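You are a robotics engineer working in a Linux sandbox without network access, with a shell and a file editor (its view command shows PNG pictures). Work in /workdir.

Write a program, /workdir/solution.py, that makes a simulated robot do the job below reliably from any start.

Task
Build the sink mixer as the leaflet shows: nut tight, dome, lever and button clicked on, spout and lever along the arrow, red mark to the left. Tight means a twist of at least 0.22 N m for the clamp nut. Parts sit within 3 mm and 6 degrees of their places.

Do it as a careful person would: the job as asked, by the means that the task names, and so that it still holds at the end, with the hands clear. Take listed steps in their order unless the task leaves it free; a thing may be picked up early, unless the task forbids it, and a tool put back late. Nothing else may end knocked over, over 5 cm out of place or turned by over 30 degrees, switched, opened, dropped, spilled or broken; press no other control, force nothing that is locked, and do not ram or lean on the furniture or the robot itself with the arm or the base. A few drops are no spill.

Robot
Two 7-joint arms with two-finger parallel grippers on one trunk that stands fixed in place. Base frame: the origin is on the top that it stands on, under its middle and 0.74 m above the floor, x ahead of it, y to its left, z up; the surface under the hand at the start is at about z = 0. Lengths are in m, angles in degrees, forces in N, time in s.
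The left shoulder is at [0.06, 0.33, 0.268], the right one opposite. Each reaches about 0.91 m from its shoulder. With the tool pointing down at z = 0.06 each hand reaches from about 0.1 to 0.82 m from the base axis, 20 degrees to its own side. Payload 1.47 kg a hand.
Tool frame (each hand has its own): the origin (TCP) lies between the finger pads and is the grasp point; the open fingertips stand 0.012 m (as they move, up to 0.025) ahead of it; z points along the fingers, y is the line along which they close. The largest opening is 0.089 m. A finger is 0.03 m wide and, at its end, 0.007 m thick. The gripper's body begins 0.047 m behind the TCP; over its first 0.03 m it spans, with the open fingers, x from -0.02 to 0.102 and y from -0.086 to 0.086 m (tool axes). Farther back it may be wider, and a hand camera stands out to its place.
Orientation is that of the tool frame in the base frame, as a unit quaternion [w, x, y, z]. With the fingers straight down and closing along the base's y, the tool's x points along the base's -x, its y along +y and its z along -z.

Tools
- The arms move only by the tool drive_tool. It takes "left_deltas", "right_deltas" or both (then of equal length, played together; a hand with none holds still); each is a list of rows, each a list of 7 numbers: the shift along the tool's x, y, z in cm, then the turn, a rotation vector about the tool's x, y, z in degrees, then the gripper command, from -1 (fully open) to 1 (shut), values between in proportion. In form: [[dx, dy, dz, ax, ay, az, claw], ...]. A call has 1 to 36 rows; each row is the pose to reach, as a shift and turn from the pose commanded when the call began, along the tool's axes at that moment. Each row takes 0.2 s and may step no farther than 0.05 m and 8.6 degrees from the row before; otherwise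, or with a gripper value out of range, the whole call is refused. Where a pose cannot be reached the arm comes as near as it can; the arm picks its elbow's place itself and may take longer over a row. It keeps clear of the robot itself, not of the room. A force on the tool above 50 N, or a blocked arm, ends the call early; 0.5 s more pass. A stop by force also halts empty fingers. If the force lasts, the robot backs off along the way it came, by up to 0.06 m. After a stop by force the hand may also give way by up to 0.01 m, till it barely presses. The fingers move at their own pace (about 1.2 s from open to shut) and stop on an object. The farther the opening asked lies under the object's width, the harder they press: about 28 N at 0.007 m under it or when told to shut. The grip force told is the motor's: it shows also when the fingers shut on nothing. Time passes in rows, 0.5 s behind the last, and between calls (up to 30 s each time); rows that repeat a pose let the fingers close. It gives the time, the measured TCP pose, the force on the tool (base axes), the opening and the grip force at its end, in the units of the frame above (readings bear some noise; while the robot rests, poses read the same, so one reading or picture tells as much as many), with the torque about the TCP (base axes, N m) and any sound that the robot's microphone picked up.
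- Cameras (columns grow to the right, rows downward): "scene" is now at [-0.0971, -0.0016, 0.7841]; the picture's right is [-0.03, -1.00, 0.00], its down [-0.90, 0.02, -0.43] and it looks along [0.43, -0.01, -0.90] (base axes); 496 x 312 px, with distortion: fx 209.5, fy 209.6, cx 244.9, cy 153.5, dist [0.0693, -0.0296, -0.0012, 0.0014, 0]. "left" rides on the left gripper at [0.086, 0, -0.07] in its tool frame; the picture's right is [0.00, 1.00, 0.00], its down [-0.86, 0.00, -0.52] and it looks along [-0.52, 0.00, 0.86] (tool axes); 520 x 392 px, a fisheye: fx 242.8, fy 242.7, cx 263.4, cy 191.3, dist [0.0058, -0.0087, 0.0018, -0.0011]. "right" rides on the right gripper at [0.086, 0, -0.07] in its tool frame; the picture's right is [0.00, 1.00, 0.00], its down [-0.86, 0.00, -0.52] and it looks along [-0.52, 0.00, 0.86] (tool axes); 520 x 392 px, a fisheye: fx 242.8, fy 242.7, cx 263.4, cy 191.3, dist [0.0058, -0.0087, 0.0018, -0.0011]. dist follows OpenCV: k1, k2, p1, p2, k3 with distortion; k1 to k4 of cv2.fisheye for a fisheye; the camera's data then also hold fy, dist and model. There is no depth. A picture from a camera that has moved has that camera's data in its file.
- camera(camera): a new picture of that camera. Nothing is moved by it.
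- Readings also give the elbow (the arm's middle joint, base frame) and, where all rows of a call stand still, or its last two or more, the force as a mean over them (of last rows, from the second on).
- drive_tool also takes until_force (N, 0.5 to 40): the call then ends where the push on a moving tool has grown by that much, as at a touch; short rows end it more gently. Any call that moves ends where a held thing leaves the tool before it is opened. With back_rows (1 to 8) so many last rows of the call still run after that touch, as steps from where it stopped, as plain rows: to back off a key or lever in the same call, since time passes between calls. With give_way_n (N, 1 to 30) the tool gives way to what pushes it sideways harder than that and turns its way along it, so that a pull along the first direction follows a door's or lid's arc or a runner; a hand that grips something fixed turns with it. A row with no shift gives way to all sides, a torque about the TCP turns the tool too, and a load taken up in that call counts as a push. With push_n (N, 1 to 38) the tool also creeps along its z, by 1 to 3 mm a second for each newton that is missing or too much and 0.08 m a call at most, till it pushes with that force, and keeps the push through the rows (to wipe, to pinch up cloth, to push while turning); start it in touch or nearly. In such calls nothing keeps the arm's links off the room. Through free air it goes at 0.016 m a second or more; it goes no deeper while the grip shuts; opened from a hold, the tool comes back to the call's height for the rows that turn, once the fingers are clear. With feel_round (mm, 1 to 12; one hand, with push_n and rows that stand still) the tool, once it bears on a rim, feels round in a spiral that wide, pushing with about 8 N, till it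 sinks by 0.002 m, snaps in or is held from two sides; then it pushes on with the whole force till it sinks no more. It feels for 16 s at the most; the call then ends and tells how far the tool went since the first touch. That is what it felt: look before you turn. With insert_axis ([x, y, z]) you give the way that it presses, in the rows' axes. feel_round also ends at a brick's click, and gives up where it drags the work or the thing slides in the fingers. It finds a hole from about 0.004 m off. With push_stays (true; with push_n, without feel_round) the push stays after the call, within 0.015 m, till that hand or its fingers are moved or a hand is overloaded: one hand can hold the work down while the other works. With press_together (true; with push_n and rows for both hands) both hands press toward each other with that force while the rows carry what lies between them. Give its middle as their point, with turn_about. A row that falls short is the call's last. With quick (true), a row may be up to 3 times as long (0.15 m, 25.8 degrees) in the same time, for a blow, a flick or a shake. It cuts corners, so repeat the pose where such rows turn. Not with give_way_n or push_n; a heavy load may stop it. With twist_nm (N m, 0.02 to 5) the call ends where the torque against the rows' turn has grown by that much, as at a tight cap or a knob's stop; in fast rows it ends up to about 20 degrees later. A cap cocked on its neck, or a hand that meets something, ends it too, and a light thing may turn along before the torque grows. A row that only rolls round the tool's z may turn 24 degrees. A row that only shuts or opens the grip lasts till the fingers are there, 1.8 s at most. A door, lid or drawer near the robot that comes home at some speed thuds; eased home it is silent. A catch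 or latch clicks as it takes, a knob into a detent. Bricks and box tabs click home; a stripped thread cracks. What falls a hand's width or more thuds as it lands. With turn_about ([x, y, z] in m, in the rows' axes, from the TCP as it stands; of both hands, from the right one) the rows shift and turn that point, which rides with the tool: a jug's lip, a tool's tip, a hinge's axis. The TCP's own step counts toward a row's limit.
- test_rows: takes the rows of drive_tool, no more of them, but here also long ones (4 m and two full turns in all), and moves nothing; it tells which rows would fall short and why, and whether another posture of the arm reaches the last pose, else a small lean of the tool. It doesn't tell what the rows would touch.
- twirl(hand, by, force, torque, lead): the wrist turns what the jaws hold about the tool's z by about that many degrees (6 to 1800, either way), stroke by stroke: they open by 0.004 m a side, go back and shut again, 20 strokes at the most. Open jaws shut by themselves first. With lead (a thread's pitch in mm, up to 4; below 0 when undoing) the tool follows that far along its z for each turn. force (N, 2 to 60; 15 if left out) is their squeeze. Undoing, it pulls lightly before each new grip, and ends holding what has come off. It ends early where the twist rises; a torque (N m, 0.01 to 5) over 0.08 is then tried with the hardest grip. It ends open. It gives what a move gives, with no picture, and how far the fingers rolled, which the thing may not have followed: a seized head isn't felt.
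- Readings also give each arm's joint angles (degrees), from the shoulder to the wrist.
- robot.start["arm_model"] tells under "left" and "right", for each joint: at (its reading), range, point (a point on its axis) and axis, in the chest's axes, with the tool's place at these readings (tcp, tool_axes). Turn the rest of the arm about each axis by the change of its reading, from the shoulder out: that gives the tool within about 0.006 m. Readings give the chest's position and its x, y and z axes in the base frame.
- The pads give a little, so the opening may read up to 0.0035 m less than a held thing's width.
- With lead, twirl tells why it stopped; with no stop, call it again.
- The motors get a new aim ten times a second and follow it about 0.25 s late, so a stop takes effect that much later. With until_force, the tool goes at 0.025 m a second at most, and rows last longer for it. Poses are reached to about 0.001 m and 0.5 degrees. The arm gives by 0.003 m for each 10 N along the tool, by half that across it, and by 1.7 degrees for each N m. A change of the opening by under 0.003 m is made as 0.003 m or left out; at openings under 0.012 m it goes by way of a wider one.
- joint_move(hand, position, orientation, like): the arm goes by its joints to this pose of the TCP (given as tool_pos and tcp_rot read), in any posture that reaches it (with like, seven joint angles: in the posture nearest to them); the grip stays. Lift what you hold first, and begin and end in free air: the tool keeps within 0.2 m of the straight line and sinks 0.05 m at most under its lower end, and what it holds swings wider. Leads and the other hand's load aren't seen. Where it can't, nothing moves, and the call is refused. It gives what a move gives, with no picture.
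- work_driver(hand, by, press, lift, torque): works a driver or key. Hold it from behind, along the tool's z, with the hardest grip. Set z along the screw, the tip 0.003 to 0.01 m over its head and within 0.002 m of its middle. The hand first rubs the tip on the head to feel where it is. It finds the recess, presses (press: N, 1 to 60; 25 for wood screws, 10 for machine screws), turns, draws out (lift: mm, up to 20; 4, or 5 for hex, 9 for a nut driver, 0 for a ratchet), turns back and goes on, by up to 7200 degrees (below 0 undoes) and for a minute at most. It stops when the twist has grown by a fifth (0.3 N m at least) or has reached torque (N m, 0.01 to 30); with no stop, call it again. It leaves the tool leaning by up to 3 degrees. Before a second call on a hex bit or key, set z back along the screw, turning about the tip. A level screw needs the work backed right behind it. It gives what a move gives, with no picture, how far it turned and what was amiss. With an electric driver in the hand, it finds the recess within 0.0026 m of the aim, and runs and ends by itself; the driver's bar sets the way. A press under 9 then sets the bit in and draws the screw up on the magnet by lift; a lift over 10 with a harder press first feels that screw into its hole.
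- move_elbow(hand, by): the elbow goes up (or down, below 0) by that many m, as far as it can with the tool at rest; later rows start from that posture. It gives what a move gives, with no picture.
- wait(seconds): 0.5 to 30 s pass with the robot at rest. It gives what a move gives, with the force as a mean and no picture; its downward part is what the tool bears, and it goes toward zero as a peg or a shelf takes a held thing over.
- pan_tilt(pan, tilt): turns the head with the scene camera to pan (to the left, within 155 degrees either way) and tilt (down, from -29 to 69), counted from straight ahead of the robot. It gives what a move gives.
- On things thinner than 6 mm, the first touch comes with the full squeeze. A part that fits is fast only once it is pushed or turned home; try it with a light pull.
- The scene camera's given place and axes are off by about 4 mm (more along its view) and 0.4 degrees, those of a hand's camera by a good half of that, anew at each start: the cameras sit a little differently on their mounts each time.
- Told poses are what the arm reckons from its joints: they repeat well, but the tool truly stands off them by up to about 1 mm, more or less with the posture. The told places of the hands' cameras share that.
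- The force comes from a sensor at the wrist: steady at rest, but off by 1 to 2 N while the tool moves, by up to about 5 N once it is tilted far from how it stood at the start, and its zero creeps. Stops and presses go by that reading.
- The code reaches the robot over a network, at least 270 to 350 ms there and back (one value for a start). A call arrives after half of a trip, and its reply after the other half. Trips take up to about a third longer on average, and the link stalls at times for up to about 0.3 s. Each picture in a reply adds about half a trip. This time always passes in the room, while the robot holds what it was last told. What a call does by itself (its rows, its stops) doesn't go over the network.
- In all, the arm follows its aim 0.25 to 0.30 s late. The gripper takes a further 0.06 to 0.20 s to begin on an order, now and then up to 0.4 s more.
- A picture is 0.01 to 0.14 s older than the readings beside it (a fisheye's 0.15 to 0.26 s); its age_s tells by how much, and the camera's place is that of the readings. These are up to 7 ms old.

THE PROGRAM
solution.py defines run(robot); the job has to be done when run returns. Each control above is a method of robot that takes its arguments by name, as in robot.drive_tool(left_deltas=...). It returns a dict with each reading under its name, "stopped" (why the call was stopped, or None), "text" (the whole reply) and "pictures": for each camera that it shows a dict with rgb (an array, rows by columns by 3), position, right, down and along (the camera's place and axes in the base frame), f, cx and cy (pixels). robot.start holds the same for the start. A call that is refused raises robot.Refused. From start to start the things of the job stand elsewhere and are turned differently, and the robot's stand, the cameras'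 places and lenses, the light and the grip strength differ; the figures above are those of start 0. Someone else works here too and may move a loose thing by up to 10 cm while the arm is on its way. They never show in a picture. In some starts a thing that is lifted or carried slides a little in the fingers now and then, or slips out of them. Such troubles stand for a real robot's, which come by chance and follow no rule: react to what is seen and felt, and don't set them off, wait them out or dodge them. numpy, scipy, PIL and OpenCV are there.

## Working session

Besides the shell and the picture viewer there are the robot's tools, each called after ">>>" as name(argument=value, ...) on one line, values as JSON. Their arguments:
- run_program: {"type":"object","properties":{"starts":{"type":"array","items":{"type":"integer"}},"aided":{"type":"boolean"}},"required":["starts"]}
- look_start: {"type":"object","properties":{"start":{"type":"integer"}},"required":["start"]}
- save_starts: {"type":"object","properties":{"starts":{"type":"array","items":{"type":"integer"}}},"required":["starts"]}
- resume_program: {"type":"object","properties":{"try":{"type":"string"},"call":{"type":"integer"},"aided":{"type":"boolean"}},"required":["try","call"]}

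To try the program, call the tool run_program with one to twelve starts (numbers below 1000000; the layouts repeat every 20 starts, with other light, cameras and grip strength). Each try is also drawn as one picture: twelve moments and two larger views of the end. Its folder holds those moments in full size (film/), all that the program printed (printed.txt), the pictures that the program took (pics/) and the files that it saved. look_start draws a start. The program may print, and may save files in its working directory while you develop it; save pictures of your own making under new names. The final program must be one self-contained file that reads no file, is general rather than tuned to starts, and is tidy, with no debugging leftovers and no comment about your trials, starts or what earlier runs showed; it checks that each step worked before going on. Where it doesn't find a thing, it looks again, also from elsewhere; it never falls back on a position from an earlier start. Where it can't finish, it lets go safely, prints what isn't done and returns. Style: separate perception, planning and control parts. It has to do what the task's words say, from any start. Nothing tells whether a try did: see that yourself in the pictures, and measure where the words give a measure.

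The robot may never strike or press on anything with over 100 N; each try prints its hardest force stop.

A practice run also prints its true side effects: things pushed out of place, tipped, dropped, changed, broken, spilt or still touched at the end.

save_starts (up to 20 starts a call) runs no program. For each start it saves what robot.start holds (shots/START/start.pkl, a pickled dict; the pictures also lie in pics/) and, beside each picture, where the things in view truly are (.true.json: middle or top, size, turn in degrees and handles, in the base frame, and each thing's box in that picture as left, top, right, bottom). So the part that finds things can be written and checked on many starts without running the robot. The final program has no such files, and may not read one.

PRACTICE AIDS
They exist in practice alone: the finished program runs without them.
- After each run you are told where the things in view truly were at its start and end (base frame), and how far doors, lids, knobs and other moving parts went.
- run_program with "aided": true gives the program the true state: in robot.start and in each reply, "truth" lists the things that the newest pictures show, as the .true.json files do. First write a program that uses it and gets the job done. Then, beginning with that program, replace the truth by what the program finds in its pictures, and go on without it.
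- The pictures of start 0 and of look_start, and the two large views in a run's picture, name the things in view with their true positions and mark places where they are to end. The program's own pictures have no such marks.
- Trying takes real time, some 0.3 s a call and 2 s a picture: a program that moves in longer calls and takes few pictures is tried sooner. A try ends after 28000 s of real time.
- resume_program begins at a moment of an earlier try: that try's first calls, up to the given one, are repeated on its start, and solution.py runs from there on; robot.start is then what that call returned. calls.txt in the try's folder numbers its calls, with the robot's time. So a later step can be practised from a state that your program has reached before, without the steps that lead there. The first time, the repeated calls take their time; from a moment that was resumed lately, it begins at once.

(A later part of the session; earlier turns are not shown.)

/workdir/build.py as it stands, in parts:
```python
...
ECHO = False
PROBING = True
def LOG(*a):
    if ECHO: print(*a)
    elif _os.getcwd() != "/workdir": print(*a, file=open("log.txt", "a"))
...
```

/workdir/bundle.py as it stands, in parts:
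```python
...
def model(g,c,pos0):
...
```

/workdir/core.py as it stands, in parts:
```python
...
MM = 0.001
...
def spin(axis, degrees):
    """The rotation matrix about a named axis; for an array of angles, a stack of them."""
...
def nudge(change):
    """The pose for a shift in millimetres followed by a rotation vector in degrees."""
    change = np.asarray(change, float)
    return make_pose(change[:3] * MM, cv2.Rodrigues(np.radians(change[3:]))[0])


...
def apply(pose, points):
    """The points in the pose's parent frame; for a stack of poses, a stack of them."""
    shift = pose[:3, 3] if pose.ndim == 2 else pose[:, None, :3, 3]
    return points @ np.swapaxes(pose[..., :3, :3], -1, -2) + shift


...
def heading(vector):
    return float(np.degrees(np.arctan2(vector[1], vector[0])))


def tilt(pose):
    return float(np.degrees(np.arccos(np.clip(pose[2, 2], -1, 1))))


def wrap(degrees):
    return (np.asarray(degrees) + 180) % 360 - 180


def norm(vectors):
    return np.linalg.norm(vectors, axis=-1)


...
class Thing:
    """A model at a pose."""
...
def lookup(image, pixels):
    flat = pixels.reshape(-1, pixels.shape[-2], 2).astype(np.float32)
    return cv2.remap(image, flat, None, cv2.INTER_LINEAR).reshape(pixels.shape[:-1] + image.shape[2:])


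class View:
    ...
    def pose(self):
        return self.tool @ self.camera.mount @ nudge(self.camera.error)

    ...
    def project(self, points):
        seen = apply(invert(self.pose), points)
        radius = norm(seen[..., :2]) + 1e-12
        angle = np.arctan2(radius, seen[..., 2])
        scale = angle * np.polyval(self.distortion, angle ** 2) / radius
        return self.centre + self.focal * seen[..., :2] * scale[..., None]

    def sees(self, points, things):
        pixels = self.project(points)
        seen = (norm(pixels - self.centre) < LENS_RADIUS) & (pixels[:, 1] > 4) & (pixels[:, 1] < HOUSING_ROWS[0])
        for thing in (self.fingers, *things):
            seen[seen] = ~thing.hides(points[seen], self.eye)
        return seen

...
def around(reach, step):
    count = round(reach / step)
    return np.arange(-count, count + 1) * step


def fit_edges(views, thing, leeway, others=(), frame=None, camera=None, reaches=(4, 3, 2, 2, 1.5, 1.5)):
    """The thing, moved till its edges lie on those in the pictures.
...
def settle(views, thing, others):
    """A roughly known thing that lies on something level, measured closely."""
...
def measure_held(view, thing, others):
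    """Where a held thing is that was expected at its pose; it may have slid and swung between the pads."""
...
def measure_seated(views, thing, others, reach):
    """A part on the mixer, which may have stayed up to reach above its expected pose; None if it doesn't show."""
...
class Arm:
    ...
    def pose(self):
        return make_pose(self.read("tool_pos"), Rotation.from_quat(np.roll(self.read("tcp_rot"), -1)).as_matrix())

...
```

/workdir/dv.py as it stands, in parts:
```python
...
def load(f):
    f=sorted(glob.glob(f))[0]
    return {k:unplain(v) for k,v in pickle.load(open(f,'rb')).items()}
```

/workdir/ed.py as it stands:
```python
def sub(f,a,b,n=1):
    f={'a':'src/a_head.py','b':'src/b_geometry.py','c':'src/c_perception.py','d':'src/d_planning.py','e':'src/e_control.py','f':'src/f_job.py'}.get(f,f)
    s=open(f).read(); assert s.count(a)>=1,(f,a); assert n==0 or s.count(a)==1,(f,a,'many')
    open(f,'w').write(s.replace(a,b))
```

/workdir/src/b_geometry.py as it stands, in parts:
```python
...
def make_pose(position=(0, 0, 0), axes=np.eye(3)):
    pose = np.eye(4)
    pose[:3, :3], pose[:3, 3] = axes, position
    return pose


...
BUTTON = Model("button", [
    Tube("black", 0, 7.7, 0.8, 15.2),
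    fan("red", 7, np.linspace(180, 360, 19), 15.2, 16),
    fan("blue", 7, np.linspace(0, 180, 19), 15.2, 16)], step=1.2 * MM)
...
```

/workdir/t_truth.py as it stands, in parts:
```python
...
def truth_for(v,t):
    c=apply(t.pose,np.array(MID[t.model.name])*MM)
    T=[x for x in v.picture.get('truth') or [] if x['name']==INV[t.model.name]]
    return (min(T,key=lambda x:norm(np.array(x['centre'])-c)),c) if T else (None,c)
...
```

```bash
cd /workdir; cat src/f_job.py; cat lg.sh; cat t1.py; cat t_truth.py; cat dv.py
```

```text
# ======================================================================================
# The job
# ======================================================================================

NUT_TORQUE = 0.33       # N m; the nut is tight from 0.22 on
PRESS_LIMIT = 47        # N
ATTEMPTS = 10           # for each part
SURVEY = ((0.44, 0.27, 0), (0.34, 0.30, 90), (0.33, 0.22, 180), (0.30, 0.08, -90))  # x, y and heading, for the left
SPOUT_PART = next(part for part in PARTS if part.model is SPOUT)


class Job:
    """The steps that build the mixer."""

    def __init__(self, robot):
        self.arms = {hand: Arm(robot, hand) for hand in HANDS}
        self.arm = self.arms["left"]    # the one at work
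        self.scene = Scene()
        self.axis = None                # the column's place as the arm at work last saw it
        self.failed = []                # grasps that did not work: the hand and its pose
        self.done = []
        self.surveys = 0

    def use(self, hand):
        """Puts one arm to work, with the other out of its way."""
        self.park(self.arms[OTHER[hand]])
        self.arm = self.arms[hand]
        return self.arm

    def park(self, arm):
        side = -MIRROR[arm.hand]
        pose = make_pose((0.3, side * 0.5, TRAVEL_HEIGHT + 0.04), pointing_down(side * 150))
        if norm(arm.pose[:3, 3] - pose[:3, 3]) > 0.02:
            arm.travel(pose)

    # Looking

    def survey(self):
        """Pictures of the whole table, from other places each time."""
        views, shift, swing = [], *((0, 0), (0.04, 35), (-0.02, -35))[self.surveys % 3]
        self.surveys += 1
        for hand in HANDS:
            arm, side = self.use(hand), -MIRROR[hand]
            arm.open(WIDEST)
            for x, y, yaw in SURVEY:
                place = x + shift, side * (y + shift), TRAVEL_HEIGHT
                poses = [make_pose(place, pointing_down(side * (yaw + swing + more))) for more in (0, 20)]
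                arm.travel(next(pose for pose in poses if posture(hand, pose) is not None))
                views.append(arm.look())
        return views

    def look_round(self, hand, place):
        """Four pictures from all sides, with the hand at this place."""
        arm, views = self.use(hand), []
        arm.open(WIDEST)
        first = heading(from_shoulder(hand, place)) - MIRROR[hand] * 45
        for quarter in range(4):
            pose = make_pose(place, pointing_down(first - MIRROR[hand] * 90 * quarter))
            (arm.move if quarter else arm.travel)(pose)
            views.append(arm.look())
        return views

    def study(self):
        """Finds the body, measures both cameras against it, and finds what else is on the table."""
        scene, views = self.scene, []
        while not (body := views and find_body(views)):
            if self.surveys == 3:
                raise Trouble("the mixer's body was not found")
            views += self.survey()
        for hand in HANDS[::-1]:
            views += self.look_round(hand, body.position + (0, 0, 0.21))
            scene.bodies[hand] = calibrate([view for view in views if view.camera is self.arm.camera], body)
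            if not scene.bodies[hand]:
                raise Trouble(f"the {hand} camera could not measure the mixer's body")
            LOG("body", hand, scene.bodies[hand].position * 1000, heading(scene.bodies[hand].pose[:, 0]), self.arm.camera.error)
        leaflet = find_leaflet(views, body)
        scene.fixtures += [Thing(PLATE_TABS, scene.bodies["left"].pose)] + ([leaflet] if leaflet else [])
        SAVE("study", views=views, bodies=list(scene.bodies.values()), leaflet=leaflet)
        scene.take_stock(views)

    def search(self, part):
        """Looks all over the table for a part."""
        body = self.scene.bodies["left"]
        views = self.survey() + self.look_round("right", body.position + (0, 0, self.scene.top() + 0.06))
        self.scene.recover(part, views)
        if part not in self.scene.loose:
            raise Trouble(f"the {part.model.name} was not found")

    # Picking up and putting down

    def plan(self, part):
        """How to take a loose part; the spout is swung aside if it is in the way."""
        scene, thing = self.scene, self.scene.loose[part]

        def attempt():
            obstacles = Obstacles(scene.others(part))
            if tilt(thing.pose) > 30:
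                return plan_righting(part, thing, obstacles, self.failed)
            goal = raised(scene.bodies["left"].pose, max(part.seat, 0.13) if part.slides else part.seat)
            return plan_transfer(part, thing, goal, obstacles, self.failed)

        transfer = attempt()
        if SPOUT_PART in self.done and (not transfer or transfer.cost > 14):
            aside = -np.copysign(50, apply(invert(scene.bodies["left"].pose), thing.position)[1])
            pose = scene.built[SPOUT_PART]
            scene.mount(SPOUT_PART, SPOUT_PART.home, aside)
            freer, scene.built[SPOUT_PART] = attempt(), pose
            if freer and (not transfer or freer.cost < transfer.cost - 4):
                self.swivel(aside)
                transfer = freer
        if not transfer:
            self.failed.clear()
            raise Trouble(f"there is no room to grasp the {part.model.name}")
        LOG("plan", part.model.name, transfer.hand, "yaw", round(heading(-(thing.pose @ transfer.grip)[:, 0])), "lean", round(np.degrees(np.arcsin(-(thing.pose @ transfer.grip)[2, 0]))), "turn", round(transfer.turn), "cost", round(transfer.cost, 1))
        return transfer

    def approach(self, part, transfer):
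        """Brings the open fingers to just above the part; tells whether it is still there and within reach."""
        arm, scene = self.use(transfer.hand), self.scene
        grasp = scene.loose[part].pose @ transfer.grip
        arm.open(transfer.opening)
        arm.travel(raised(grasp, LOOK_HEIGHT))
        if not scene.follow(part, arm.look(), arm.hand) or not arm.reaches(transfer.path):
            return False
        thing = scene.loose[part]
        grasp = thing.pose @ transfer.grip
        tips = Thing(hand_model(transfer.opening), grasp).points[:, 2].min()
        arm.move(raised(grasp, thing.points[:, 2].max() - tips + 0.012))
        return scene.follow(part, arm.look(), arm.hand)

    def pick(self, part):
        """Grasps a loose part; returns the plan for it."""
        for _ in range(5):
            transfer = self.plan(part)
            self.failed.append((transfer.hand, self.scene.loose[part].pose @ transfer.grip))
            if self.approach(part, transfer):
                break
        else:
            raise Trouble(f"the {part.model.name} could not be reached")
        thing = self.scene.loose[part]
        if not self.arm.creep(thing.pose @ transfer.grip, step=0.005):
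            raise Trouble(f"the fingers met something on their way to the {part.model.name}")
        self.arm.grasp(thing, transfer)
        self.failed.pop()
        del self.scene.loose[part]
        return transfer

    def carry(self, part, end, turn):
        """Carries the held part till the tool is at the end pose, turning by about so much on the way."""
        arm = self.arm
        turn += float(wrap(heading(end[:, 1]) - heading(arm.aim[:, 1]) - turn))
        obstacles = Obstacles(self.scene.others(part))
        arm.move(*route(arm.aim, end, turn, hand_model(arm.load_width), arm.load, obstacles), step=0.025)

    def set_down(self, part):
        """Stands the held part on a free place on the table."""
        arm, obstacles = self.arm, Obstacles(self.scene.others(part))
        end, turn = free_spot(arm.hand, arm.aim, arm.load, arm.load_width + 0.012, obstacles)
        self.carry(part, raised(end, 0.02), turn)
        arm.creep(raised(end, -0.012), step=0.002, force=3)
        self.scene.loose[part] = Thing(part.model, end @ arm.load.pose)
        arm.release()
        arm.rise(0.12)

    def hand_over(self, part, transfer):
        """Gives a fallen part to the other hand, which turns it upright."""
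        giver, taker, relay = self.arm, self.arms[transfer.relay.hand], transfer.relay
        giver.ascend()
        giver.swing(transfer.meeting @ transfer.grip)
        self.see_load(part, [])
        taker.open(relay.opening)
        taker.swing(backed(giver.carried.pose @ relay.grip, STANDOFF))
        taker.move(backed(giver.carried.pose @ relay.grip, 0.04))
        SAVE("meet " + part.model.name, view=taker.look(), thing=giver.carried)
        if not taker.creep(giver.carried.pose @ relay.grip):
            raise Trouble(f"the hands met when passing the {part.model.name}")
        taker.grasp(giver.carried, relay)
        self.arm = taker
        giver.release()
        giver.move(backed(giver.aim, STANDOFF))
        self.park(giver)
        side = -MIRROR[taker.hand]
        taker.swing(make_pose((0.4, side * 0.2, TRAVEL_HEIGHT), pointing_down(side * 150)))

    # Work on the mixer

    def see_load(self, part, others):
        """Measures how the part sits in the fingers; returns the view."""
        view = self.arm.look()
        expected = Thing(part.model, view.tool @ self.arm.load.pose)
        held = measure_held(view, expected, others)
        SAVE("held " + part.model.name, view=view, expected=expected, thing=held, others=others)
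        if not held:
            raise Trouble(f"the {part.model.name} does not show in the hand")
        self.arm.load = Thing(part.model, invert(view.tool) @ held.pose)
        return view

    def see_axis(self, view, others):
        body, *parts = self.scene.mixer(self.arm.hand)
        body = measure_body(view, body, [*parts, *others])
        self.axis = apply(body.pose, np.array([0, 0, self.scene.top()]))[:2]

    def tool_for(self, part, height):
        """The tool's pose that holds the part upright on the mixer's axis, turned as it has to go in."""
        arm = self.arm
        yaw = heading((arm.carried.pose if part.model.round else self.scene.bodies[arm.hand].pose)[:, 0])
        return make_pose(np.r_[self.axis, height], spin("z", yaw)) @ invert(arm.load.pose)

    def fetch(self, part):
        """Brings a part over the mixer, upright."""
        if part not in self.scene.loose:
            self.search(part)
        transfer = self.pick(part)
        if transfer.relay:
            self.hand_over(part, transfer)
            self.set_down(part)
            transfer = self.pick(part)
        place = self.scene.bodies[transfer.hand].position + (0, 0, self.scene.top() + HOVER)
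        upright = spin("z", heading(self.arm.carried.pose[:, 0]) + transfer.turn)
        self.carry(part, make_pose(place, upright) @ invert(self.arm.load.pose), transfer.turn)

    def aim(self, part):
        """Measures the held part and the column in one picture, and brings the two into line."""
        for gap in (0.012, 0.004):
            self.see_axis(self.see_load(part, self.scene.mixer(self.arm.hand)), [self.arm.carried])
            LOG("axis", (self.axis - self.scene.bodies[self.arm.hand].position[:2]) * 1000, "held off", (self.arm.carried.position[:2] - self.axis) * 1000)
            self.arm.align(self.tool_for(part, self.scene.top() + gap))

    def insert(self, part):
        """Lowers the held part on to its seat, or as far as the hand can follow it, and lets go."""
        def stuck():
            LOG("inserted", part.model.name, "short", round((arm.carried.position[2] - depth) * 1000, 1), "M", arm.read("moment"))
            return arm.carried.position[2] > depth + 0.003

        arm, obstacles = self.arm, Obstacles(self.scene.mixer(self.arm.hand))
        for attempt in range(4):
            self.aim(part)
            arm.clicked = False
            depth, hand = part.seat, hand_model(arm.load_width + 0.012)
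            while part.slides and depth < 0.135 and obstacles.gap(Thing(hand, self.tool_for(part, depth))) < 0.004:
                depth += 0.002
            arm.creep(self.tool_for(part, depth - 0.001), step=0.002, force=8)
            if attempt and stuck():
                arm.feel()
            for degrees in (6, -12) if attempt > 1 and not part.model.round else ():
                if stuck():
                    arm.wriggle(degrees)
            if not stuck():
                PROBE(self, arm, part)  # dev
                self.scene.mount(part, part.seat)
                arm.release()
                return
            SAVE("stuck " + part.model.name, view=arm.look(), thing=arm.carried, others=self.scene.mixer(arm.hand))
            arm.move(raised(arm.aim, self.scene.top() + HOVER - arm.carried.position[2]), step=0.005)
        raise Trouble(f"the {part.model.name} did not go on")

    def over_axis(self, height, turn=0):
        """The pose of the upright hand on the mixer's axis, turned by so much from how it is now."""
        return make_pose(np.r_[self.axis, height], pointing_down(heading(-self.arm.aim[:, 0]) + turn))

    def inspect(self, part):
        """Measures a part on the mixer from two sides; returns its pose in the body's frame."""
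        arm, scene, views = self.arm, self.scene, []
        arm.rise(scene.top() + 0.04)
        arm.open(WIDEST)
        poses = [self.over_axis(scene.top() + 0.04, turn) for turn in (0, 50, -50)]
        for pose in poses[0], min(poses[1:], key=lambda pose: strain(arm.hand, [poses[0], pose])):
            arm.move(pose)
            views.append(arm.look())
        mixer = scene.mixer(arm.hand, part)
        expected = Thing(part.model, mixer[0].pose @ scene.built[part])
        thing = measure_seated(views, expected, mixer, max(0.01, scene.top(part) - part.home))
        SAVE("check " + part.model.name, views=views, expected=expected, thing=thing, others=mixer)
        if not thing:
            del scene.built[part]
            raise Trouble(f"the {part.model.name} does not show on the mixer")
        return invert(mixer[0].pose) @ thing.pose

    def take_back(self, part, pose, why):
        """Counts a part on the mixer as loose again, so that it is built in anew."""
        del self.scene.built[part]
        self.scene.loose[part] = Thing(part.model, self.scene.bodies[self.arm.hand].pose @ pose)
        raise Trouble(f"the {part.model.name} {why}")

    def screw(self, part):
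        """Turns the nut till it is tight; tells whether it is."""
        pose = self.over_axis(part.seat + 0.003 + fingertip(0.062))
        self.arm.open(0.062)
        self.arm.align(raised(pose, 0.025))
        return self.arm.creep(pose, step=0.005) and any(self.arm.twirl(360, NUT_TORQUE) for _ in range(6))

    def press(self, part):
        """Presses a part down with the fingertips, unless it has clicked already."""
        pose = self.over_axis(part.seat + part.model.points[:, 2].max() + fingertip(part.press))
        for _ in range(2):
            if not self.arm.clicked:
                self.arm.open(part.press)
                self.arm.align(raised(pose, 0.008))
                self.arm.creep(raised(pose, -0.006), step=0.002)
                self.arm.press(PRESS_LIMIT)
        return self.arm.clicked

    def fasten(self, part):
        """Sees that the part sits right, and screws it tight or clicks it on."""
        pose = self.inspect(part)
        if pose[2, 3] > part.seat + (0.015 if part.model is BASE_RING else 0.0035) or tilt(pose) > 7:
            self.take_back(part, pose, "does not sit right")
        if part.model is BUTTON and abs(heading(pose[:, 0])) > 3.5:
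            self.take_back(part, pose, "is turned")
        if part.model is NUT and not self.screw(part):
            self.take_back(part, self.inspect(part), "did not come tight")
        if part.press is not None and not self.press(part):
            self.take_back(part, self.inspect(part), "did not click")
        self.scene.mount(part, part.home)
        if part.home != part.seat:
            self.inspect(part)

    def swivel(self, yaw):
        """Swings the spout to this heading from the arrow."""
        scene = self.scene
        turn = yaw - heading(scene.built[SPOUT_PART][:, 0])
        spout = Thing(SPOUT, scene.bodies["left"].pose @ scene.built[SPOUT_PART])
        transfer = plan_swivel(SPOUT_PART, spout, turn, Obstacles(scene.others(SPOUT_PART)), ())
        if not transfer:
            raise Trouble("there is no room to swing the spout")
        arm = self.use(transfer.hand)
        arm.open(transfer.opening)
        arm.travel(raised(transfer.path[0], 0.05))
        if not arm.creep(transfer.path[0], step=0.005):
            raise Trouble("the fingers met something on their way to the spout")
        arm.open(0.028)
        arm.move(*transfer.path)
        scene.mount(SPOUT_PART, SPOUT_PART.home, yaw)
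        arm.open(transfer.opening)
        arm.rise(scene.top() + 0.04)

    def build_in(self, part):
        """One step of the leaflet, begun anew whenever something goes wrong."""
        self.failed = []
        for _ in range(ATTEMPTS):
            try:
                if self.arm.load:
                    self.set_down(part)
                if part not in self.scene.built:
                    self.fetch(part)
                    self.insert(part)
                self.fasten(part)
                return self.done.append(part)
            except Trouble as trouble:
                print(f"Trying again, as {trouble}.")
                LOG("TROUBLE", trouble)
                if _ > 3: break  # dev
        raise Trouble(f"the {part.model.name} could not be built in")

    def build(self):
        self.study()
        for part in PARTS:
            self.build_in(part)
        if abs(heading(self.scene.built[SPOUT_PART][:, 0])) > 2:
            self.swivel(0)


def run(robot):
    job = Job(robot)
    try:
        job.build()
        for arm in job.arms.values():
            job.park(arm)
    except Trouble as trouble:
        print(f"Stopped: {trouble}.")
    left = [part.model.name for part in PARTS if part not in job.done]
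    print(f"Not done: {', '.join(left)}." if left else "The mixer is built.")
#!/bin/sh
# short log
for d in "$@"; do echo "== $d"; grep -v -E "^   [lr] |^cand|^   test every|^again|^axis" $d/log.txt | python3 -c "
import sys,re
for l in sys.stdin:
    l=l.rstrip()
    n=[float(x) for x in re.findall(r'-?\d+\.\d*',l)]
    if l.startswith('closely') and max(map(abs,n))<2.5: continue
    if l.startswith('held') and n[1]<1.15*n[0] and abs(n[2])<1 and n[0]>0.33: continue
    if l.startswith('inserted') and n[0]<2.5: continue
    if l.startswith('seated') and n[1]<1.15*n[0] and abs(n[4])<1.5 and n[0]>0.33 and abs(n[7])<2: continue
    if l.startswith('PROBE'): l='PROBE '+l[6:10]+l.split('centre')[1]
    if l.startswith('body'): continue
    if l.startswith('plan') and n[-1]<10 and not '$V': continue
    print(re.sub(' +',' ',l)[:170])
"; done
from t_truth import *
import core
def err(v,t):
    x,c=truth_for(v,t); return ((c-x['centre'])*1000@v.tool[:3,:3]).round(1),round(float(wrap(heading(t.pose[:,0])+90-x['yaw'])),1),round(tilt(t.pose)),x['tilt']
last=None
for f in sorted(glob.glob('runs/04[35]*/*_button*')):
    d=load(f); k=f.split('_')[-2]
    if k=='look' and d['thing']:
        t=settle([d['view']],d['before'] if norm(d['before'].position-d['thing'].position)<0.008 else d['thing'],d['others']); print(f[5:-11],*err(d['view'],t),round(edge_support([d['view']],t),2))
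    if k=='held' and last=='look':
        core.ECHO=True; t=measure_held(d['view'],d['expected'],d['others']); core.ECHO=False; print(f[5:-11],*err(d['view'],t))
    if k=='check' and 'views' in d:
        core.ECHO=True; t=measure_seated(d['views'],d['expected'],d['others'],0.01); core.ECHO=False; print(f[5:-11],*err(d['views'][0],t))
    last=k
import sys
from dv import *
INV={v.name:k for k,v in NAMES.items()}
MID={'base ring':(0,0,5),'slip ring':(0,0,2.5),'spout':(73.5,0,21),'cartridge':(1.5,0,33),'nut':(0,0,11),'dome':(0,0,8.4),'lever':(41.5,0,13.5),'button':(0,0,8)}
def truth_for(v,t):
    c=apply(t.pose,np.array(MID[t.model.name])*MM)
    T=[x for x in v.picture.get('truth') or [] if x['name']==INV[t.model.name]]
    return (min(T,key=lambda x:norm(np.array(x['centre'])-c)),c) if T else (None,c)
if __name__=='__main__':
  for pat in sys.argv[1:]:
    for f in sorted(glob.glob(pat)):
        d=load(f); v=(d.get('views') or [d['view']])[0]; row=[]
        for k in ('expected','thing'):
            if d.get(k):
                x,c=truth_for(v,d[k])
                if x: row+=[k[:3],((c-x['centre'])*1000@v.tool[:3,:3]).round(1),round(float(wrap(heading(d[k].pose[:,0])+90-x['yaw'])),1),round(tilt(d[k].pose))]
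        print(f[5:],*row,'true tilt',x and x['tilt'])
"dev helpers"
import json,glob,os,pickle
from core import *
from mont import mont
np.set_printoptions(precision=2,suppress=True,linewidth=170)
MOUNT=make_pose([0.086,0,-0.07],Rotation.from_matrix(np.array([[0,1,0],[-0.8557,0,-0.5175],[-0.5175,0,0.8557]]).T).as_matrix())
def loadpic(f):
    if f.endswith('.pkl'): return pickle.load(open(f,'rb'))
    c=json.load(open(f[:-4]+'.json')); c['rgb']=cv2.imread(f)[:,:,::-1].copy(); return c
def canvas(v,centre=None,half=90,scale=4,g=1.0):
    im=np.clip(v.colour[...,::-1]*170*g,0,255).astype(np.uint8)
    if centre is None: o=np.zeros(2); size=(im.shape[1]*scale,im.shape[0]*scale)
    else: o=v.project(np.array(centre,float))-half; size=(2*half*scale,)*2
    A=np.array([[scale,0,-o[0]*scale],[0,scale,-o[1]*scale]],float)
    return cv2.warpAffine(im,A,tuple(int(s) for s in size),flags=cv2.INTER_CUBIC),lambda p:(p-o)*scale
def dots(im,P,col,r=1):
    for p in P:
        if np.all(np.abs(p)<1e4): cv2.circle(im,(int(p[0]*16),int(p[1]*16)),int(r*16),col,-1,cv2.LINE_AA,4)
def overlay(v,things,centre=None,half=90,scale=4,fingers=False,g=1.0,others=()):
    im,f=canvas(v,centre,half,scale,g)
    for t in things:
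        e=v.edges(t,[o for o in list(things)+list(others) if o is not t])
        if len(e): dots(im,f(v.trace(t.pose,e)[0]),(0,255,0))
    if fingers:
        t=Thing(Model('f',v.fingers.model.solids,1.5*MM),v.tool); e=v.edges(t,[]); dots(im,f(v.trace(t.pose,e)[0]),(255,0,255))
    return im
def at(x,y,z=0,yaw=0): return make_pose((x,y,z),spin('z',yaw))
SURV=sorted(glob.glob('/workdir/runs/034_*'),key=lambda d:int(d.split('start')[1]))+['/workdir/runs/033_start4']
def truth_of(d):
    T={}
    for f in glob.glob(d+'/*.pkl'):
        for t in loadpic(f)['read'].get('truth',[]): T[(t['name'],tuple(t['centre']))]=t
    return list(T.values())
NAMES={'base ring':BASE_RING,'slip ring':SLIP_RING,'swivel spout':SPOUT,'tap cartridge':CARTRIDGE,'clamp nut':NUT,'dome cover':DOME,'tap lever':LEVER,'index button':BUTTON}
def true_thing(t):
    m=NAMES.get(t['name'])
    if m is None: return None
    yaw=t['yaw']-90; d={'swivel spout':73.5,'tap lever':41.5,'tap cartridge':1.5}.get(t['name'],0)*MM
    c=np.array(t['centre'][:2])-d*spin('z',yaw)[:2,0]
    return Thing(m,at(*c,t['foot_top_z'][0],yaw))
def views_of(d,cams=None):
    cams=cams or {h:Camera(MOUNT) for h in HANDS}
    out={}
    for h in HANDS:
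        out[h]=[]
        for k in range(8):
            p=loadpic(f'{d}/{h}{k}.pkl'); out[h].append(View(p,cams[h],(camera_pose(p)@invert(MOUNT))[:3,3],0.0887))
    return out
def calibrated(d):
    cams={h:Camera(MOUNT) for h in HANDS}; V=views_of(d,cams); B={}
    ov=Overview(V['left'][:4],np.array([0,-0.45]),(0.75,0.45),0.006)
    body=ov.search(BODY,np.eye(4),count=1)[0][1]
    for h in HANDS:
        b=fit_edges(V[h][3:],body,(10,10,0,0,0,5),reaches=(20,14,10,8,5))
        B[h]=fit_edges(V[h][3:],b,(10,10,0,0,0,5),camera=cams[h],reaches=(6,5,4,3,2,1.5,1.5))
    return V,B,cams
MODELS={m.name:m for m in [BODY,PLATE_TABS,RING_REST,LEAFLET,LEAFLET_FOOT,BASE_RING,SLIP_RING,SPOUT,CARTRIDGE,NUT,DOME,LEVER,BUTTON]+[t.model for t in ROBOT_FIXTURES]}
def unplain(x):
    if isinstance(x,tuple) and x and x[0]=='thing': return Thing(MODELS[x[1]],x[2])
    if isinstance(x,tuple) and x and x[0]=='view': return View(x[1],Camera(x[2],x[3]),x[5] if len(x)>5 else (camera_pose(x[1])@invert(x[2]))[:3,3],x[4])
    if isinstance(x,list): return [unplain(i) for i in x]
    return x
def load(f):
    f=sorted(glob.glob(f))[0]
    return {k:unplain(v) for k,v in pickle.load(open(f,'rb')).items()}
```

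```bash
cd /workdir; sed -i 's/^PROBING = True/PROBING = False/' build.py; python3 build.py sol; python3 t1.py 2>&1 | tail -40
```

```text
043_start13/064_held [-1.   0.3 -1.5] -0.8 0 2
045_start13/050_look [ 0.7 -0.2 -0.2] 3.0 0 0 0.75
045_start13/051_look [ 0.8 -0.1 -0.2] -0.8 0 0 0.76
held button [0.51 0.49] [-0.02  0.38 -0.04  0.01 -0.07 -0.67] [-0.23  0.24  0.12 -0.01  2.54  0.34]
045_start13/052_held [-0.7  1.2  0.2] -0.8 0 0
seated button [0.61 0.64] [ -0.05  -0.08  -0.02   0.17   0.1  -14.69] [ -1.38   0.02   0.22   0.21   5.62 -14.22]
045_start13/057_check [-0.2  1.6 -1. ] 5.1 0 0
045_start13/058_look [-0.2 -0.2 -0.7] -0.0 0 0 0.66
045_start13/059_look [-0.2 -0.1 -0.7] -1.5 0 0 0.58
held button [0.61 0.62] [ 0.5  -0.03  0.02 -0.01 -0.02  1.88] [-0.37 -0.01  0.8  -0.01 -0.49  2.08]
045_start13/060_held [ 0.4 -0.4 -0.7] 0.2 0 1
seated button [0.2  0.55] [ 0.27  0.17 -0.51 -0.03  0.11 -0.15] [ 0.36  0.82  1.39 24.95  0.22  2.58]
045_start13/062_check [-0.9  0.3  0.4] 0.5 25 27
045_start13/063_look [-0.4  0.3 -0. ] 0.6 29 27 0.61
045_start13/064_look [-0.6  0.2 -0.1] -0.2 29 27 0.55
held button [0.59 0.39] [ 0.34  0.19 -0.01 -0.   -0.08  0.65] [-7.16  0.24 13.54  0.1  12.74 -0.9 ]
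045_start13/065_held [-0.4 -0.6 -0.6] 2.9 0 2
seated button [0.58 0.57] [ 0.34 -0.14 -0.2   0.12  0.21 -1.53] [ 0.06 -2.16 -0.54 -6.28  2.58 -1.85]
045_start13/070_check [-0.6 -0.  -0.8] 0.5 0 0
045_start13/071_look [-0.2 -1.1 -0.4] -0.1 8 0 0.63
045_start13/072_look [-0.6 -0.4 -0.4] 3.1 8 0 0.51
held button [0.43 0.57] [-0.25  0.2   0.03  0.    0.07  0.17] [ 0.51  0.14  0.99 -0.    7.06  0.1 ]
045_start13/073_held [-2.   0.6  1. ] 2.7 7 7
seated button [0.21 0.57] [ 0.33 -0.04  0.17  0.04  0.16 -0.02] [ -0.58  -1.41   2.23 -31.24   9.63  -0.37]
045_start13/075_check [-0.3 -0.3  0. ] -3.0 33 36
045_start5/049_look [-0.2  0.3  0. ] -0.5 0 0 0.73
045_start5/050_look [-0.3  0.6  0. ] 2.3 0 0 0.72
held button [0.63 0.64] [ 0.82  0.21  0.04  0.01 -0.03  0.09] [-0.53  0.25  1.46  0.   -0.14  0.01]
045_start5/051_held [-0.1  0.3 -0.1] 1.9 0 0
seated button [0.17 0.51] [-0.12  0.13  0.81 -0.07 -0.02 -2.12] [  1.49  -0.34   1.97  -9.34 -31.8    3.59]
045_start5/053_check [-0.4  0.   0.3] 11.9 33 37
045_start7/048_look [-0.6 -0.8  0.2] 1.3 0 0 0.74
045_start7/049_look [-1.7 10.   0.5] -0.8 0 0 0.76
045_start7/050_look [0.5 0.2 0. ] 0.5 0 0 0.73
045_start7/051_look [-0.2 -0.3  0. ] 0.2 0 0 0.75
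045_start7/052_look [-0.2  0.1  0. ] 0.4 0 0 0.73
held button [0.6  0.61] [-0.14  0.12 -0.05 -0.   -0.03 -0.71] [-0.5   0.11  0.27  0.01 -0.16 -0.47]
045_start7/053_held [-0.4  0.4  0. ] 0.8 0 0
seated button [0.2  0.65] [-0.02 -0.18 -0.03  0.11 -0.04 -2.72] [  1.07  -1.23   2.3  -23.15 -23.79  -1.18]
045_start7/055_check [-0.2  0.5  0. ] 19.8 33 35
```

View /workdir/start0/pics/000_scene.png

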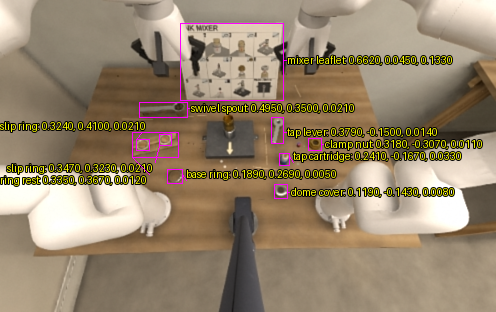

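```bash
cd /workdir; cat > t2.py <<'E'
from t_truth import *
import core
def e(v,t):
    x,c=truth_for(v,t); return round(float(wrap(heading(t.pose[:,0])+90-x['yaw'])),1)
def moment(views,t,others):
    g=np.array([[x,y,16] for x in np.arange(-6,6.1,.5) for y in np.arange(-6,6.1,.5) if x*x+y*y<=30.5])*MM
    rows=[];vals=[]
    for v in views:
        P=apply(t.pose,g); s=v.sees(P,others)
        c=lookup(v.colour,v.project(P)); val=np.log(c[:,2]+.03)-np.log(c[:,0]+.03)
        rows.append(g[s]);vals.append(val[s])
    g=np.concatenate(rows);val=np.concatenate(vals)
    best=[]
    A=np.arange(-30,30,.5)
    for a in A:
        u=g@spin('z',a)[:,1]
        best.append(max(np.corrcoef(np.tanh((u-o*MM)/(0.8*MM)),val)[0,1] for o in np.arange(-1,1.1,.25)))
    return Thing(t.model,t.pose@nudge((0,0,0,0,0,A[np.argmax(best)]))),max(best)
last=None;R=[]
for f in sorted(glob.glob('runs/04[35]*/*_button*')):
    d=load(f); k=f.split('_')[-2]; t=None
    if k=='look' and d['thing']:
        V=[d['view']]; t=settle(V,d['before'] if norm(d['before'].position-d['thing'].position)<0.008 else d['thing'],d['others'])
    if k=='held' and last=='look':
        V=[d['view']];t=measure_held(d['view'],d['expected'],d['others'])
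    if k=='check' and 'views' in d:
        V=d['views'];t=measure_seated(d['views'],d['expected'],d['others'],0.01)
    last=k
    if t and tilt(t.pose)<10:
        t2=fit_edges(V,t,(.5,.5,0,0,0,30),d['others'],reaches=(2,2,1.5,1.5))
        t3,c=moment(V,t,d['others'])
        R.append((e(V[0],t),e(V[0],t2),e(V[0],t3))); print(f[5:-11],*R[-1],round(c,2))
print(np.mean(R,0),np.std(R,0))
E
python3 t2.py
```

```text
043_start13/055_look 1.3 2.5 1.3 0.99
043_start13/056_look 2.9 3.3 0.9 0.98
043_start13/057_held 2.6 3.1 1.1 0.99
043_start13/061_look 5.2 -3.0 -1.8 0.99
043_start13/062_look 0.3 -1.6 0.3 0.99
043_start13/063_look -0.1 -0.1 -0.1 1.0
043_start13/064_held -0.8 -0.9 0.2 1.0
045_start13/050_look 3.0 -0.9 0.0 0.98
045_start13/051_look -0.8 -1.1 0.2 0.99
045_start13/052_held -0.8 -0.7 7.7 0.86
045_start13/057_check 5.1 0.5 0.6 0.99
045_start13/058_look -0.0 -1.0 -0.5 0.98
045_start13/059_look -1.5 -1.4 -0.5 0.99
045_start13/060_held 0.2 -1.5 -0.8 0.99
045_start13/065_held 2.9 2.4 2.4 0.99
045_start13/070_check 0.5 0.1 -0.0 0.99
045_start13/071_look -0.1 2.2 -0.1 0.99
045_start13/072_look 3.1 2.7 2.6 0.99
045_start13/073_held 2.7 2.4 2.2 0.95
045_start5/049_look -0.5 2.4 -0.0 0.98
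045_start5/050_look 2.3 2.4 0.3 1.0
045_start5/051_held 1.9 1.8 -0.6 0.99
045_start7/048_look 1.3 1.2 1.3 0.99
045_start7/049_look -0.8 -3.7 0.2 0.99
045_start7/050_look 0.5 0.6 0.0 0.99
045_start7/051_look 0.2 -0.2 -0.3 0.99
045_start7/052_look 0.4 1.3 0.4 1.0
045_start7/053_held 0.8 1.6 -0.2 0.99
[1.14 0.51 0.6 ] [1.74 1.87 1.67]
```

```bash
cd /workdir; cat > e1.py <<'E'
from ed import sub
sub('c','''def best_edges(views''','''def read_button(views, thing, others):
    """A button, turned about its axis so that its red and blue halves lie as they show, if they show plainly."""
    cap = np.array([(x, y, 16) for x, y in product(around(5.5, 0.5), repeat=2) if np.hypot(x, y) < 5.6]) * MM
    points = apply(thing.pose, cap)
    seen = np.concatenate([view.sees(points, (thing, *others)) for view in views])
    if thing.model is not BUTTON or seen.sum() < len(cap) / 2:
        return thing
    colours = np.log(np.concatenate([lookup(view.colour, view.project(points)) for view in views])[seen] + 0.03)
    cap = np.tile(cap, (len(views), 1))[seen]

    def match(angle, shift):
        sides = np.tanh((cap @ spin("z", angle)[:, 1] / MM - shift) / 0.8)
        return np.corrcoef(sides, colours[:, 2] - colours[:, 0])[0, 1], angle

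    _, rough = max(match(angle, 0) for angle in range(0, 360, 10))
    merit, angle = max(match(rough + angle, shift) for angle, shift in product(around(10, 0.5), around(1, 0.5)))
    LOG("button", round(merit, 2), wrap(angle))
    return Thing(BUTTON, thing.pose @ nudge((0, 0, 0, 0, 0, angle))) if merit > 0.93 else thing


def best_edges(views''')
sub('c','''    return fit_edges(views, thing, (3, 3, 0, 0, 0, 0 if thing.model.round else 4), others, make_pose(thing.position))
''','''    thing = fit_edges(views, thing, (3, 3, 0, 0, 0, 0 if thing.model.round else 4), others, make_pose(thing.position))
    return read_button(views, thing, others)
''')
sub('c','''    twist = 0 if thing.model.round else 3
    kept = fit_edges([view], thing, (2,''','''    twist = 0 if thing.model.round or thing.model is BUTTON else 3
    kept = fit_edges([view], thing, (2,''')
sub('c','''        return slid if supports[1] > 1.2 * supports[0] or norm(kept.position - thing.position) > 2 * MM else kept
''','''        moved = supports[1] > 1.2 * supports[0] or norm(kept.position - thing.position) > 2 * MM
        return read_button([view], slid if moved else kept, others)
''')
sub('c','''        return high if supports[1] > 1.25 * supports[0] else kept
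''','''        return read_button(views, high if supports[1] > 1.25 * supports[0] else kept, others)
''')
sub('f','if tilt(thing.pose) > 30:','if tilt(thing.pose) > 45:')
E
python3 e1.py; python3 build.py sol; python3 t1.py 2>&1 | grep -v "^held\|^seated\|^button"
```

```text
043_start13/055_look [ 0.1 -0.  -0. ] 1.3 0 0 0.76
043_start13/056_look [-0.4  0.4  0.1] 0.9 0 0 0.73
043_start13/057_held [-1.9  1.   0.4] 1.3 0 0
043_start13/061_look [-0.2 -0.4 -1.1] -1.3 0 0 0.7
043_start13/062_look [-0.8 -0.1 -1.1] 0.3 0 0 0.63
043_start13/063_look [-0.5 -0.  -1.1] -0.1 0 0 0.62
043_start13/064_held [-1.   0.3 -1.6] 0.1 0 2
045_start13/050_look [ 0.7 -0.2 -0.2] 0.0 0 0 0.75
045_start13/051_look [ 0.8 -0.1 -0.2] 0.2 0 0 0.76
045_start13/052_held [-0.7  1.2  0.2] -1.5 0 0
045_start13/057_check [-0.2  1.6 -1. ] 0.1 0 0
045_start13/058_look [-0.2 -0.2 -0.7] -0.5 0 0 0.66
045_start13/059_look [-0.2 -0.1 -0.7] -0.0 0 0 0.58
045_start13/060_held [ 0.4 -0.4 -0.7] -0.9 0 1
045_start13/062_check [-0.9  0.3  0.4] -0.8 25 27
045_start13/063_look [-0.4  0.3 -0. ] 0.1 29 27 0.61
045_start13/064_look [-0.6  0.2 -0.1] 2.0 29 27 0.54
045_start13/065_held [-0.4 -0.6 -0.6] 2.0 0 2
045_start13/070_check [-0.6 -0.  -0.8] -0.0 0 0
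045_start13/071_look [-0.2 -1.1 -0.4] -0.1 8 0 0.63
045_start13/072_look [-0.6 -0.4 -0.4] 2.6 8 0 0.51
045_start13/073_held [-2.1  0.6  1.1] 2.3 7 7
045_start13/075_check [-0.3 -0.3  0. ] -0.8 33 36
045_start5/049_look [-0.2  0.3  0. ] -0.0 0 0 0.73
045_start5/050_look [-0.3  0.6  0. ] -0.2 0 0 0.72
045_start5/051_held [-0.1  0.3 -0.1] -0.5 0 0
045_start5/053_check [-0.4  0.   0.3] 2.6 33 37
045_start7/048_look [-0.6 -0.8  0.2] 1.3 0 0 0.74
045_start7/049_look [-1.7 10.   0.5] 0.2 0 0 0.75
045_start7/050_look [0.5 0.2 0. ] 0.0 0 0 0.73
045_start7/051_look [-0.2 -0.3  0. ] -0.3 0 0 0.75
045_start7/052_look [-0.2  0.1  0. ] 0.4 0 0 0.73
045_start7/053_held [-0.4  0.4  0. ] -0.4 0 0
045_start7/055_check [-0.2  0.5  0. ] 10.6 33 35
```

>>> run_program(starts=[101,122,146,169], aided=true)

```text
start 101: the program ran to its end; ended at 830 s after 354 calls; force stops 0; side effects: none; picture: runs/046_start101/film.png
truly, at the start (base frame, m): base ring middle [0.174, -0.083, 0.005], turned -124.0 degrees; slip ring middle [0.234, 0.205, 0.021], turned -66.0 degrees; swivel spout middle [0.475, 0.162, 0.021], turned -9.0 degrees; slip ring middle [0.27, 0.123, 0.021], turned -66.0 degrees; tap cartridge middle [0.48, -0.118, 0.033], turned 81.0 degrees; clamp nut middle [0.232, -0.394, 0.011], turned 175.0 degrees; dome cover middle [0.291, -0.25, 0.008], turned 41.0 degrees; tap lever middle [0.48, -0.306, 0.014], turned -15.0 degrees; index button middle [0.413, -0.238, 0.008], turned 177.0 degrees; ring rest middle [0.252, 0.164, 0.012], turned -66.0 degrees; mixer leaflet middle [0.649, -0.08, 0.133], turned -87.0 degrees
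truly, at the end (base frame, m): base ring middle [0.36, -0.05, 0.035], turned -135.0 degrees; slip ring middle [0.36, -0.05, 0.088], turned -21.0 degrees; swivel spout middle [0.287, -0.05, 0.109], turned -90.0 degrees; slip ring middle [0.36, -0.05, 0.135], turned -66.0 degrees; tap cartridge middle [0.359, -0.05, 0.149], turned -90.0 degrees; clamp nut middle [0.36, -0.05, 0.15], turned -179.0 degrees; dome cover middle [0.36, -0.05, 0.159], turned 41.0 degrees; tap lever middle [0.319, -0.051, 0.183], turned -89.0 degrees; index button middle [0.36, -0.05, 0.197], turned -87.0 degrees
The mixer is built.

start 122: the program ran to its end; ended at 778 s after 342 calls; force stops 0; side effects: none; picture: runs/046_start122/film.png
truly, at the start (base frame, m): base ring middle [0.495, 0.129, 0.005], turned 0.0 degrees; slip ring middle [0.325, 0.327, 0.021], turned -118.0 degrees; swivel spout middle [0.513, 0.409, 0.021], turned 65.0 degrees; slip ring middle [0.283, 0.248, 0.021], turned -118.0 degrees; tap cartridge middle [0.159, 0.047, 0.033], turned -93.0 degrees; clamp nut middle [0.364, -0.261, 0.011], turned 101.0 degrees; dome cover middle [0.487, 0.019, 0.008], turned -63.0 degrees; tap lever middle [0.459, -0.115, 0.014], turned -100.0 degrees; index button middle [0.317, -0.198, 0.008], turned 5.0 degrees; ring rest middle [0.304, 0.287, 0.012], turned -118.0 degrees; mixer leaflet middle [0.661, 0.039, 0.133], turned -91.0 degrees
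truly, at the end (base frame, m): base ring middle [0.36, 0.05, 0.035], turned 18.0 degrees; slip ring middle [0.36, 0.05, 0.088], turned -109.0 degrees; swivel spout middle [0.287, 0.05, 0.109], turned -90.0 degrees; slip ring middle [0.36, 0.05, 0.135], turned -118.0 degrees; tap cartridge middle [0.359, 0.05, 0.149], turned -90.0 degrees; clamp nut middle [0.36, 0.05, 0.15], turned 101.0 degrees; dome cover middle [0.36, 0.05, 0.159], turned -64.0 degrees; tap lever middle [0.319, 0.05, 0.183], turned -91.0 degrees; index button middle [0.36, 0.05, 0.197], turned -90.0 degrees; ring rest middle [0.304, 0.287, 0.012], turned -118.0 degrees
The mixer is built.

start 146: the program ran to its end; ended at 886 s after 366 calls; force stops 0; side effects: none; picture: runs/046_start146/film.png
truly, at the start (base frame, m): base ring middle [0.14, 0.11, 0.005], turned 73.0 degrees; slip ring middle [0.265, 0.242, 0.021], turned -96.0 degrees; swivel spout middle [0.421, 0.192, 0.021], turned 8.0 degrees; slip ring middle [0.256, 0.152, 0.021], turned -96.0 degrees; tap cartridge middle [0.075, -0.162, 0.033], turned 74.0 degrees; clamp nut middle [0.198, -0.415, 0.011], turned -41.0 degrees; dome cover middle [0.462, -0.073, 0.008], turned -38.0 degrees; tap lever middle [0.423, -0.259, 0.014], turned 21.0 degrees; index button middle [0.301, -0.302, 0.008], turned -110.0 degrees; mixer leaflet middle [0.615, -0.063, 0.133], turned -90.0 degrees; ring rest middle [0.261, 0.197, 0.012], turned -96.0 degrees
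truly, at the end (base frame, m): base ring middle [0.31, -0.05, 0.035], turned 65.0 degrees; slip ring middle [0.31, -0.05, 0.135], turned -96.0 degrees; swivel spout middle [0.237, -0.05, 0.109], turned -90.0 degrees; slip ring middle [0.31, -0.05, 0.088], turned -7.0 degrees; tap cartridge middle [0.309, -0.05, 0.149], turned -90.0 degrees; clamp nut middle [0.31, -0.05, 0.15], turned -41.0 degrees; dome cover middle [0.31, -0.05, 0.159], turned -38.0 degrees; tap lever middle [0.269, -0.05, 0.183], turned -90.0 degrees; index button middle [0.31, -0.05, 0.197], turned -89.0 degrees; ring rest middle [0.261, 0.197, 0.012], turned -96.0 degrees
The mixer is built.

start 169: the program ran to its end; ended at 827 s after 346 calls; force stops 0; side effects: none; picture: runs/046_start169/film.png
truly, at the start (base frame, m): base ring middle [0.174, -0.06, 0.005], turned 56.0 degrees; slip ring middle [0.358, 0.304, 0.021], turned -101.0 degrees; swivel spout middle [0.58, 0.329, 0.021], turned -109.0 degrees; slip ring middle [0.342, 0.216, 0.021], turned -101.0 degrees; tap cartridge middle [0.449, 0.048, 0.033], turned -38.0 degrees; clamp nut middle [0.27, -0.347, 0.011], turned 149.0 degrees; dome cover middle [0.383, -0.403, 0.008], turned -138.0 degrees; tap lever middle [0.47, -0.261, 0.014], turned 101.0 degrees; index button middle [0.334, -0.321, 0.008], turned 3.0 degrees; ring rest middle [0.35, 0.26, 0.012], turned -101.0 degrees; mixer leaflet middle [0.656, 0.016, 0.133], turned -90.0 degrees
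truly, at the end (base frame, m): base ring middle [0.36, 0.0, 0.035], turned 67.0 degrees; slip ring middle [0.36, 0.0, 0.135], turned -54.0 degrees; swivel spout middle [0.287, 0.0, 0.109], turned -90.0 degrees; slip ring middle [0.36, 0.0, 0.088], turned -56.0 degrees; tap cartridge middle [0.359, 0.0, 0.149], turned -92.0 degrees; clamp nut middle [0.36, 0.0, 0.15], turned 151.0 degrees; dome cover middle [0.36, 0.0, 0.159], turned -92.0 degrees; tap lever middle [0.319, 0.0, 0.183], turned -90.0 degrees; index button middle [0.36, 0.0, 0.197], turned -91.0 degrees; ring rest middle [0.35, 0.26, 0.012], turned -101.0 degrees
The mixer is built.
```

```bash
cd /workdir; ./lg.sh runs/046*
```

```text
== runs/046_start101
button 0.95 2.0
closely cartridge [ 0.93 -0.17 0. 0. 0. 4.4 ]
 test right hand would fall short: row 10, 11, 12 (row 10: the arm would meet the robot's body; short by 0.0 m and 8.0 degrees; another posture of the arm reaches the las
inserted cartridge short 26.9 M [0. 0.05 0.01]
inserted lever short 9.6 M [-0.05 -0.01 0. ]
inserted lever short 10.4 M [-0.03 -0.02 -0.02]
button 0.99 -1.0
button 0.99 -1.0
button 1.0 -1.0
button 1.0 -1.0
button 0.99 0.5
button 1.0 0.0
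inserted button short 2.9 M [-0.01 -0.06 0. ]
seated button [0.63 0.64] [-0.17 0.02 -0.4 -0.09 -0.09 2.7 ] [-0.27 -0.02 -0.32 -0.41 0.1 2.56]
button 0.99 0.0
seated button [0.62 0.62] [-0.28 -0.04 0.61 0.05 -0.14 2.94] [ 1.17 1.09 1.5 2.46 -7.61 6.46]
button 0.99 0.0
== runs/046_start122
button 0.85 0.0
held spout [0.29 0.54] [-0.09 0.03 -0. -0.02 0.03 0.71] [0.87 0.43 1.58 0.02 3.34 0.34]
closely cartridge [ 0.51 -0.59 0. 0. 0. -11.6 ]
inserted lever short 9.8 M [-0.03 -0.06 0.01]
button 0.99 0.0
button 0.99 0.5
button 0.98 -12.5
button 1.0 2.5
button 1.0 0.0
inserted button short 2.8 M [ 0.04 -0.09 0. ]
button 0.99 0.0
button 0.96 0.0
== runs/046_start146
button 0.75 2.0
inserted spout short 24.3 M [ 0.06 -0.07 0. ]
inserted spout short 53.8 M [0.07 0.03 0.01]
inserted spout short 20.0 M [ 0.04 -0.05 0.08]
inserted spout short 24.4 M [-0.02 -0.01 0. ]
plan cartridge right yaw -106 lean 15 turn -164 cost 14.4
seated dome [0.41 0.48] [-0.15 -0.18 -0.75 0.01 -0.05 0. ] [-0.14 0.9 -3.21 1.82 -0.06 -0. ]
inserted lever short 9.6 M [-0.01 -0.06 0. ]
inserted lever short 9.7 M [-0.01 -0.07 0. ]
button 0.99 -0.5
button 0.99 -6.0
button 0.99 1.5
button 0.99 2.0
button 0.97 0.0
button 0.97 0.0
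inserted button short 3.0 M [ 0.07 -0.08 0.01]
button 0.98 0.0
button 0.98 -1.0
inserted button short 3.4 M [ 0.06 -0.09 0.01]
button 0.99 0.0
seated button [0.59 0.53] [-0.28 0.05 0.75 -0.05 -0.21 2. ] [ 2.47 0.87 0.88 2.85 -9.18 2.62]
button 0.98 -1.0
== runs/046_start169
button 0.9 -1.0
seated dome [0.46 0.53] [-0.46 -0.33 -0.09 0.6 0.02 0. ] [-1.49 0.41 -1.33 2.56 2.24 -0. ]
inserted lever short 10.0 M [-0.02 -0.04 0. ]
inserted lever short 10.2 M [ 0. -0.02 0.01]
button 0.99 -0.5
button 0.99 2.5
button 0.99 0.0
button 0.99 1.0
button 0.99 0.0
inserted button short 3.1 M [0.05 0. 0.01]
button 0.99 0.0
button 0.99 0.5
inserted button short 3.2 M [0.07 0. 0. ]
button 0.99 -0.5
button 0.99 -0.5
```

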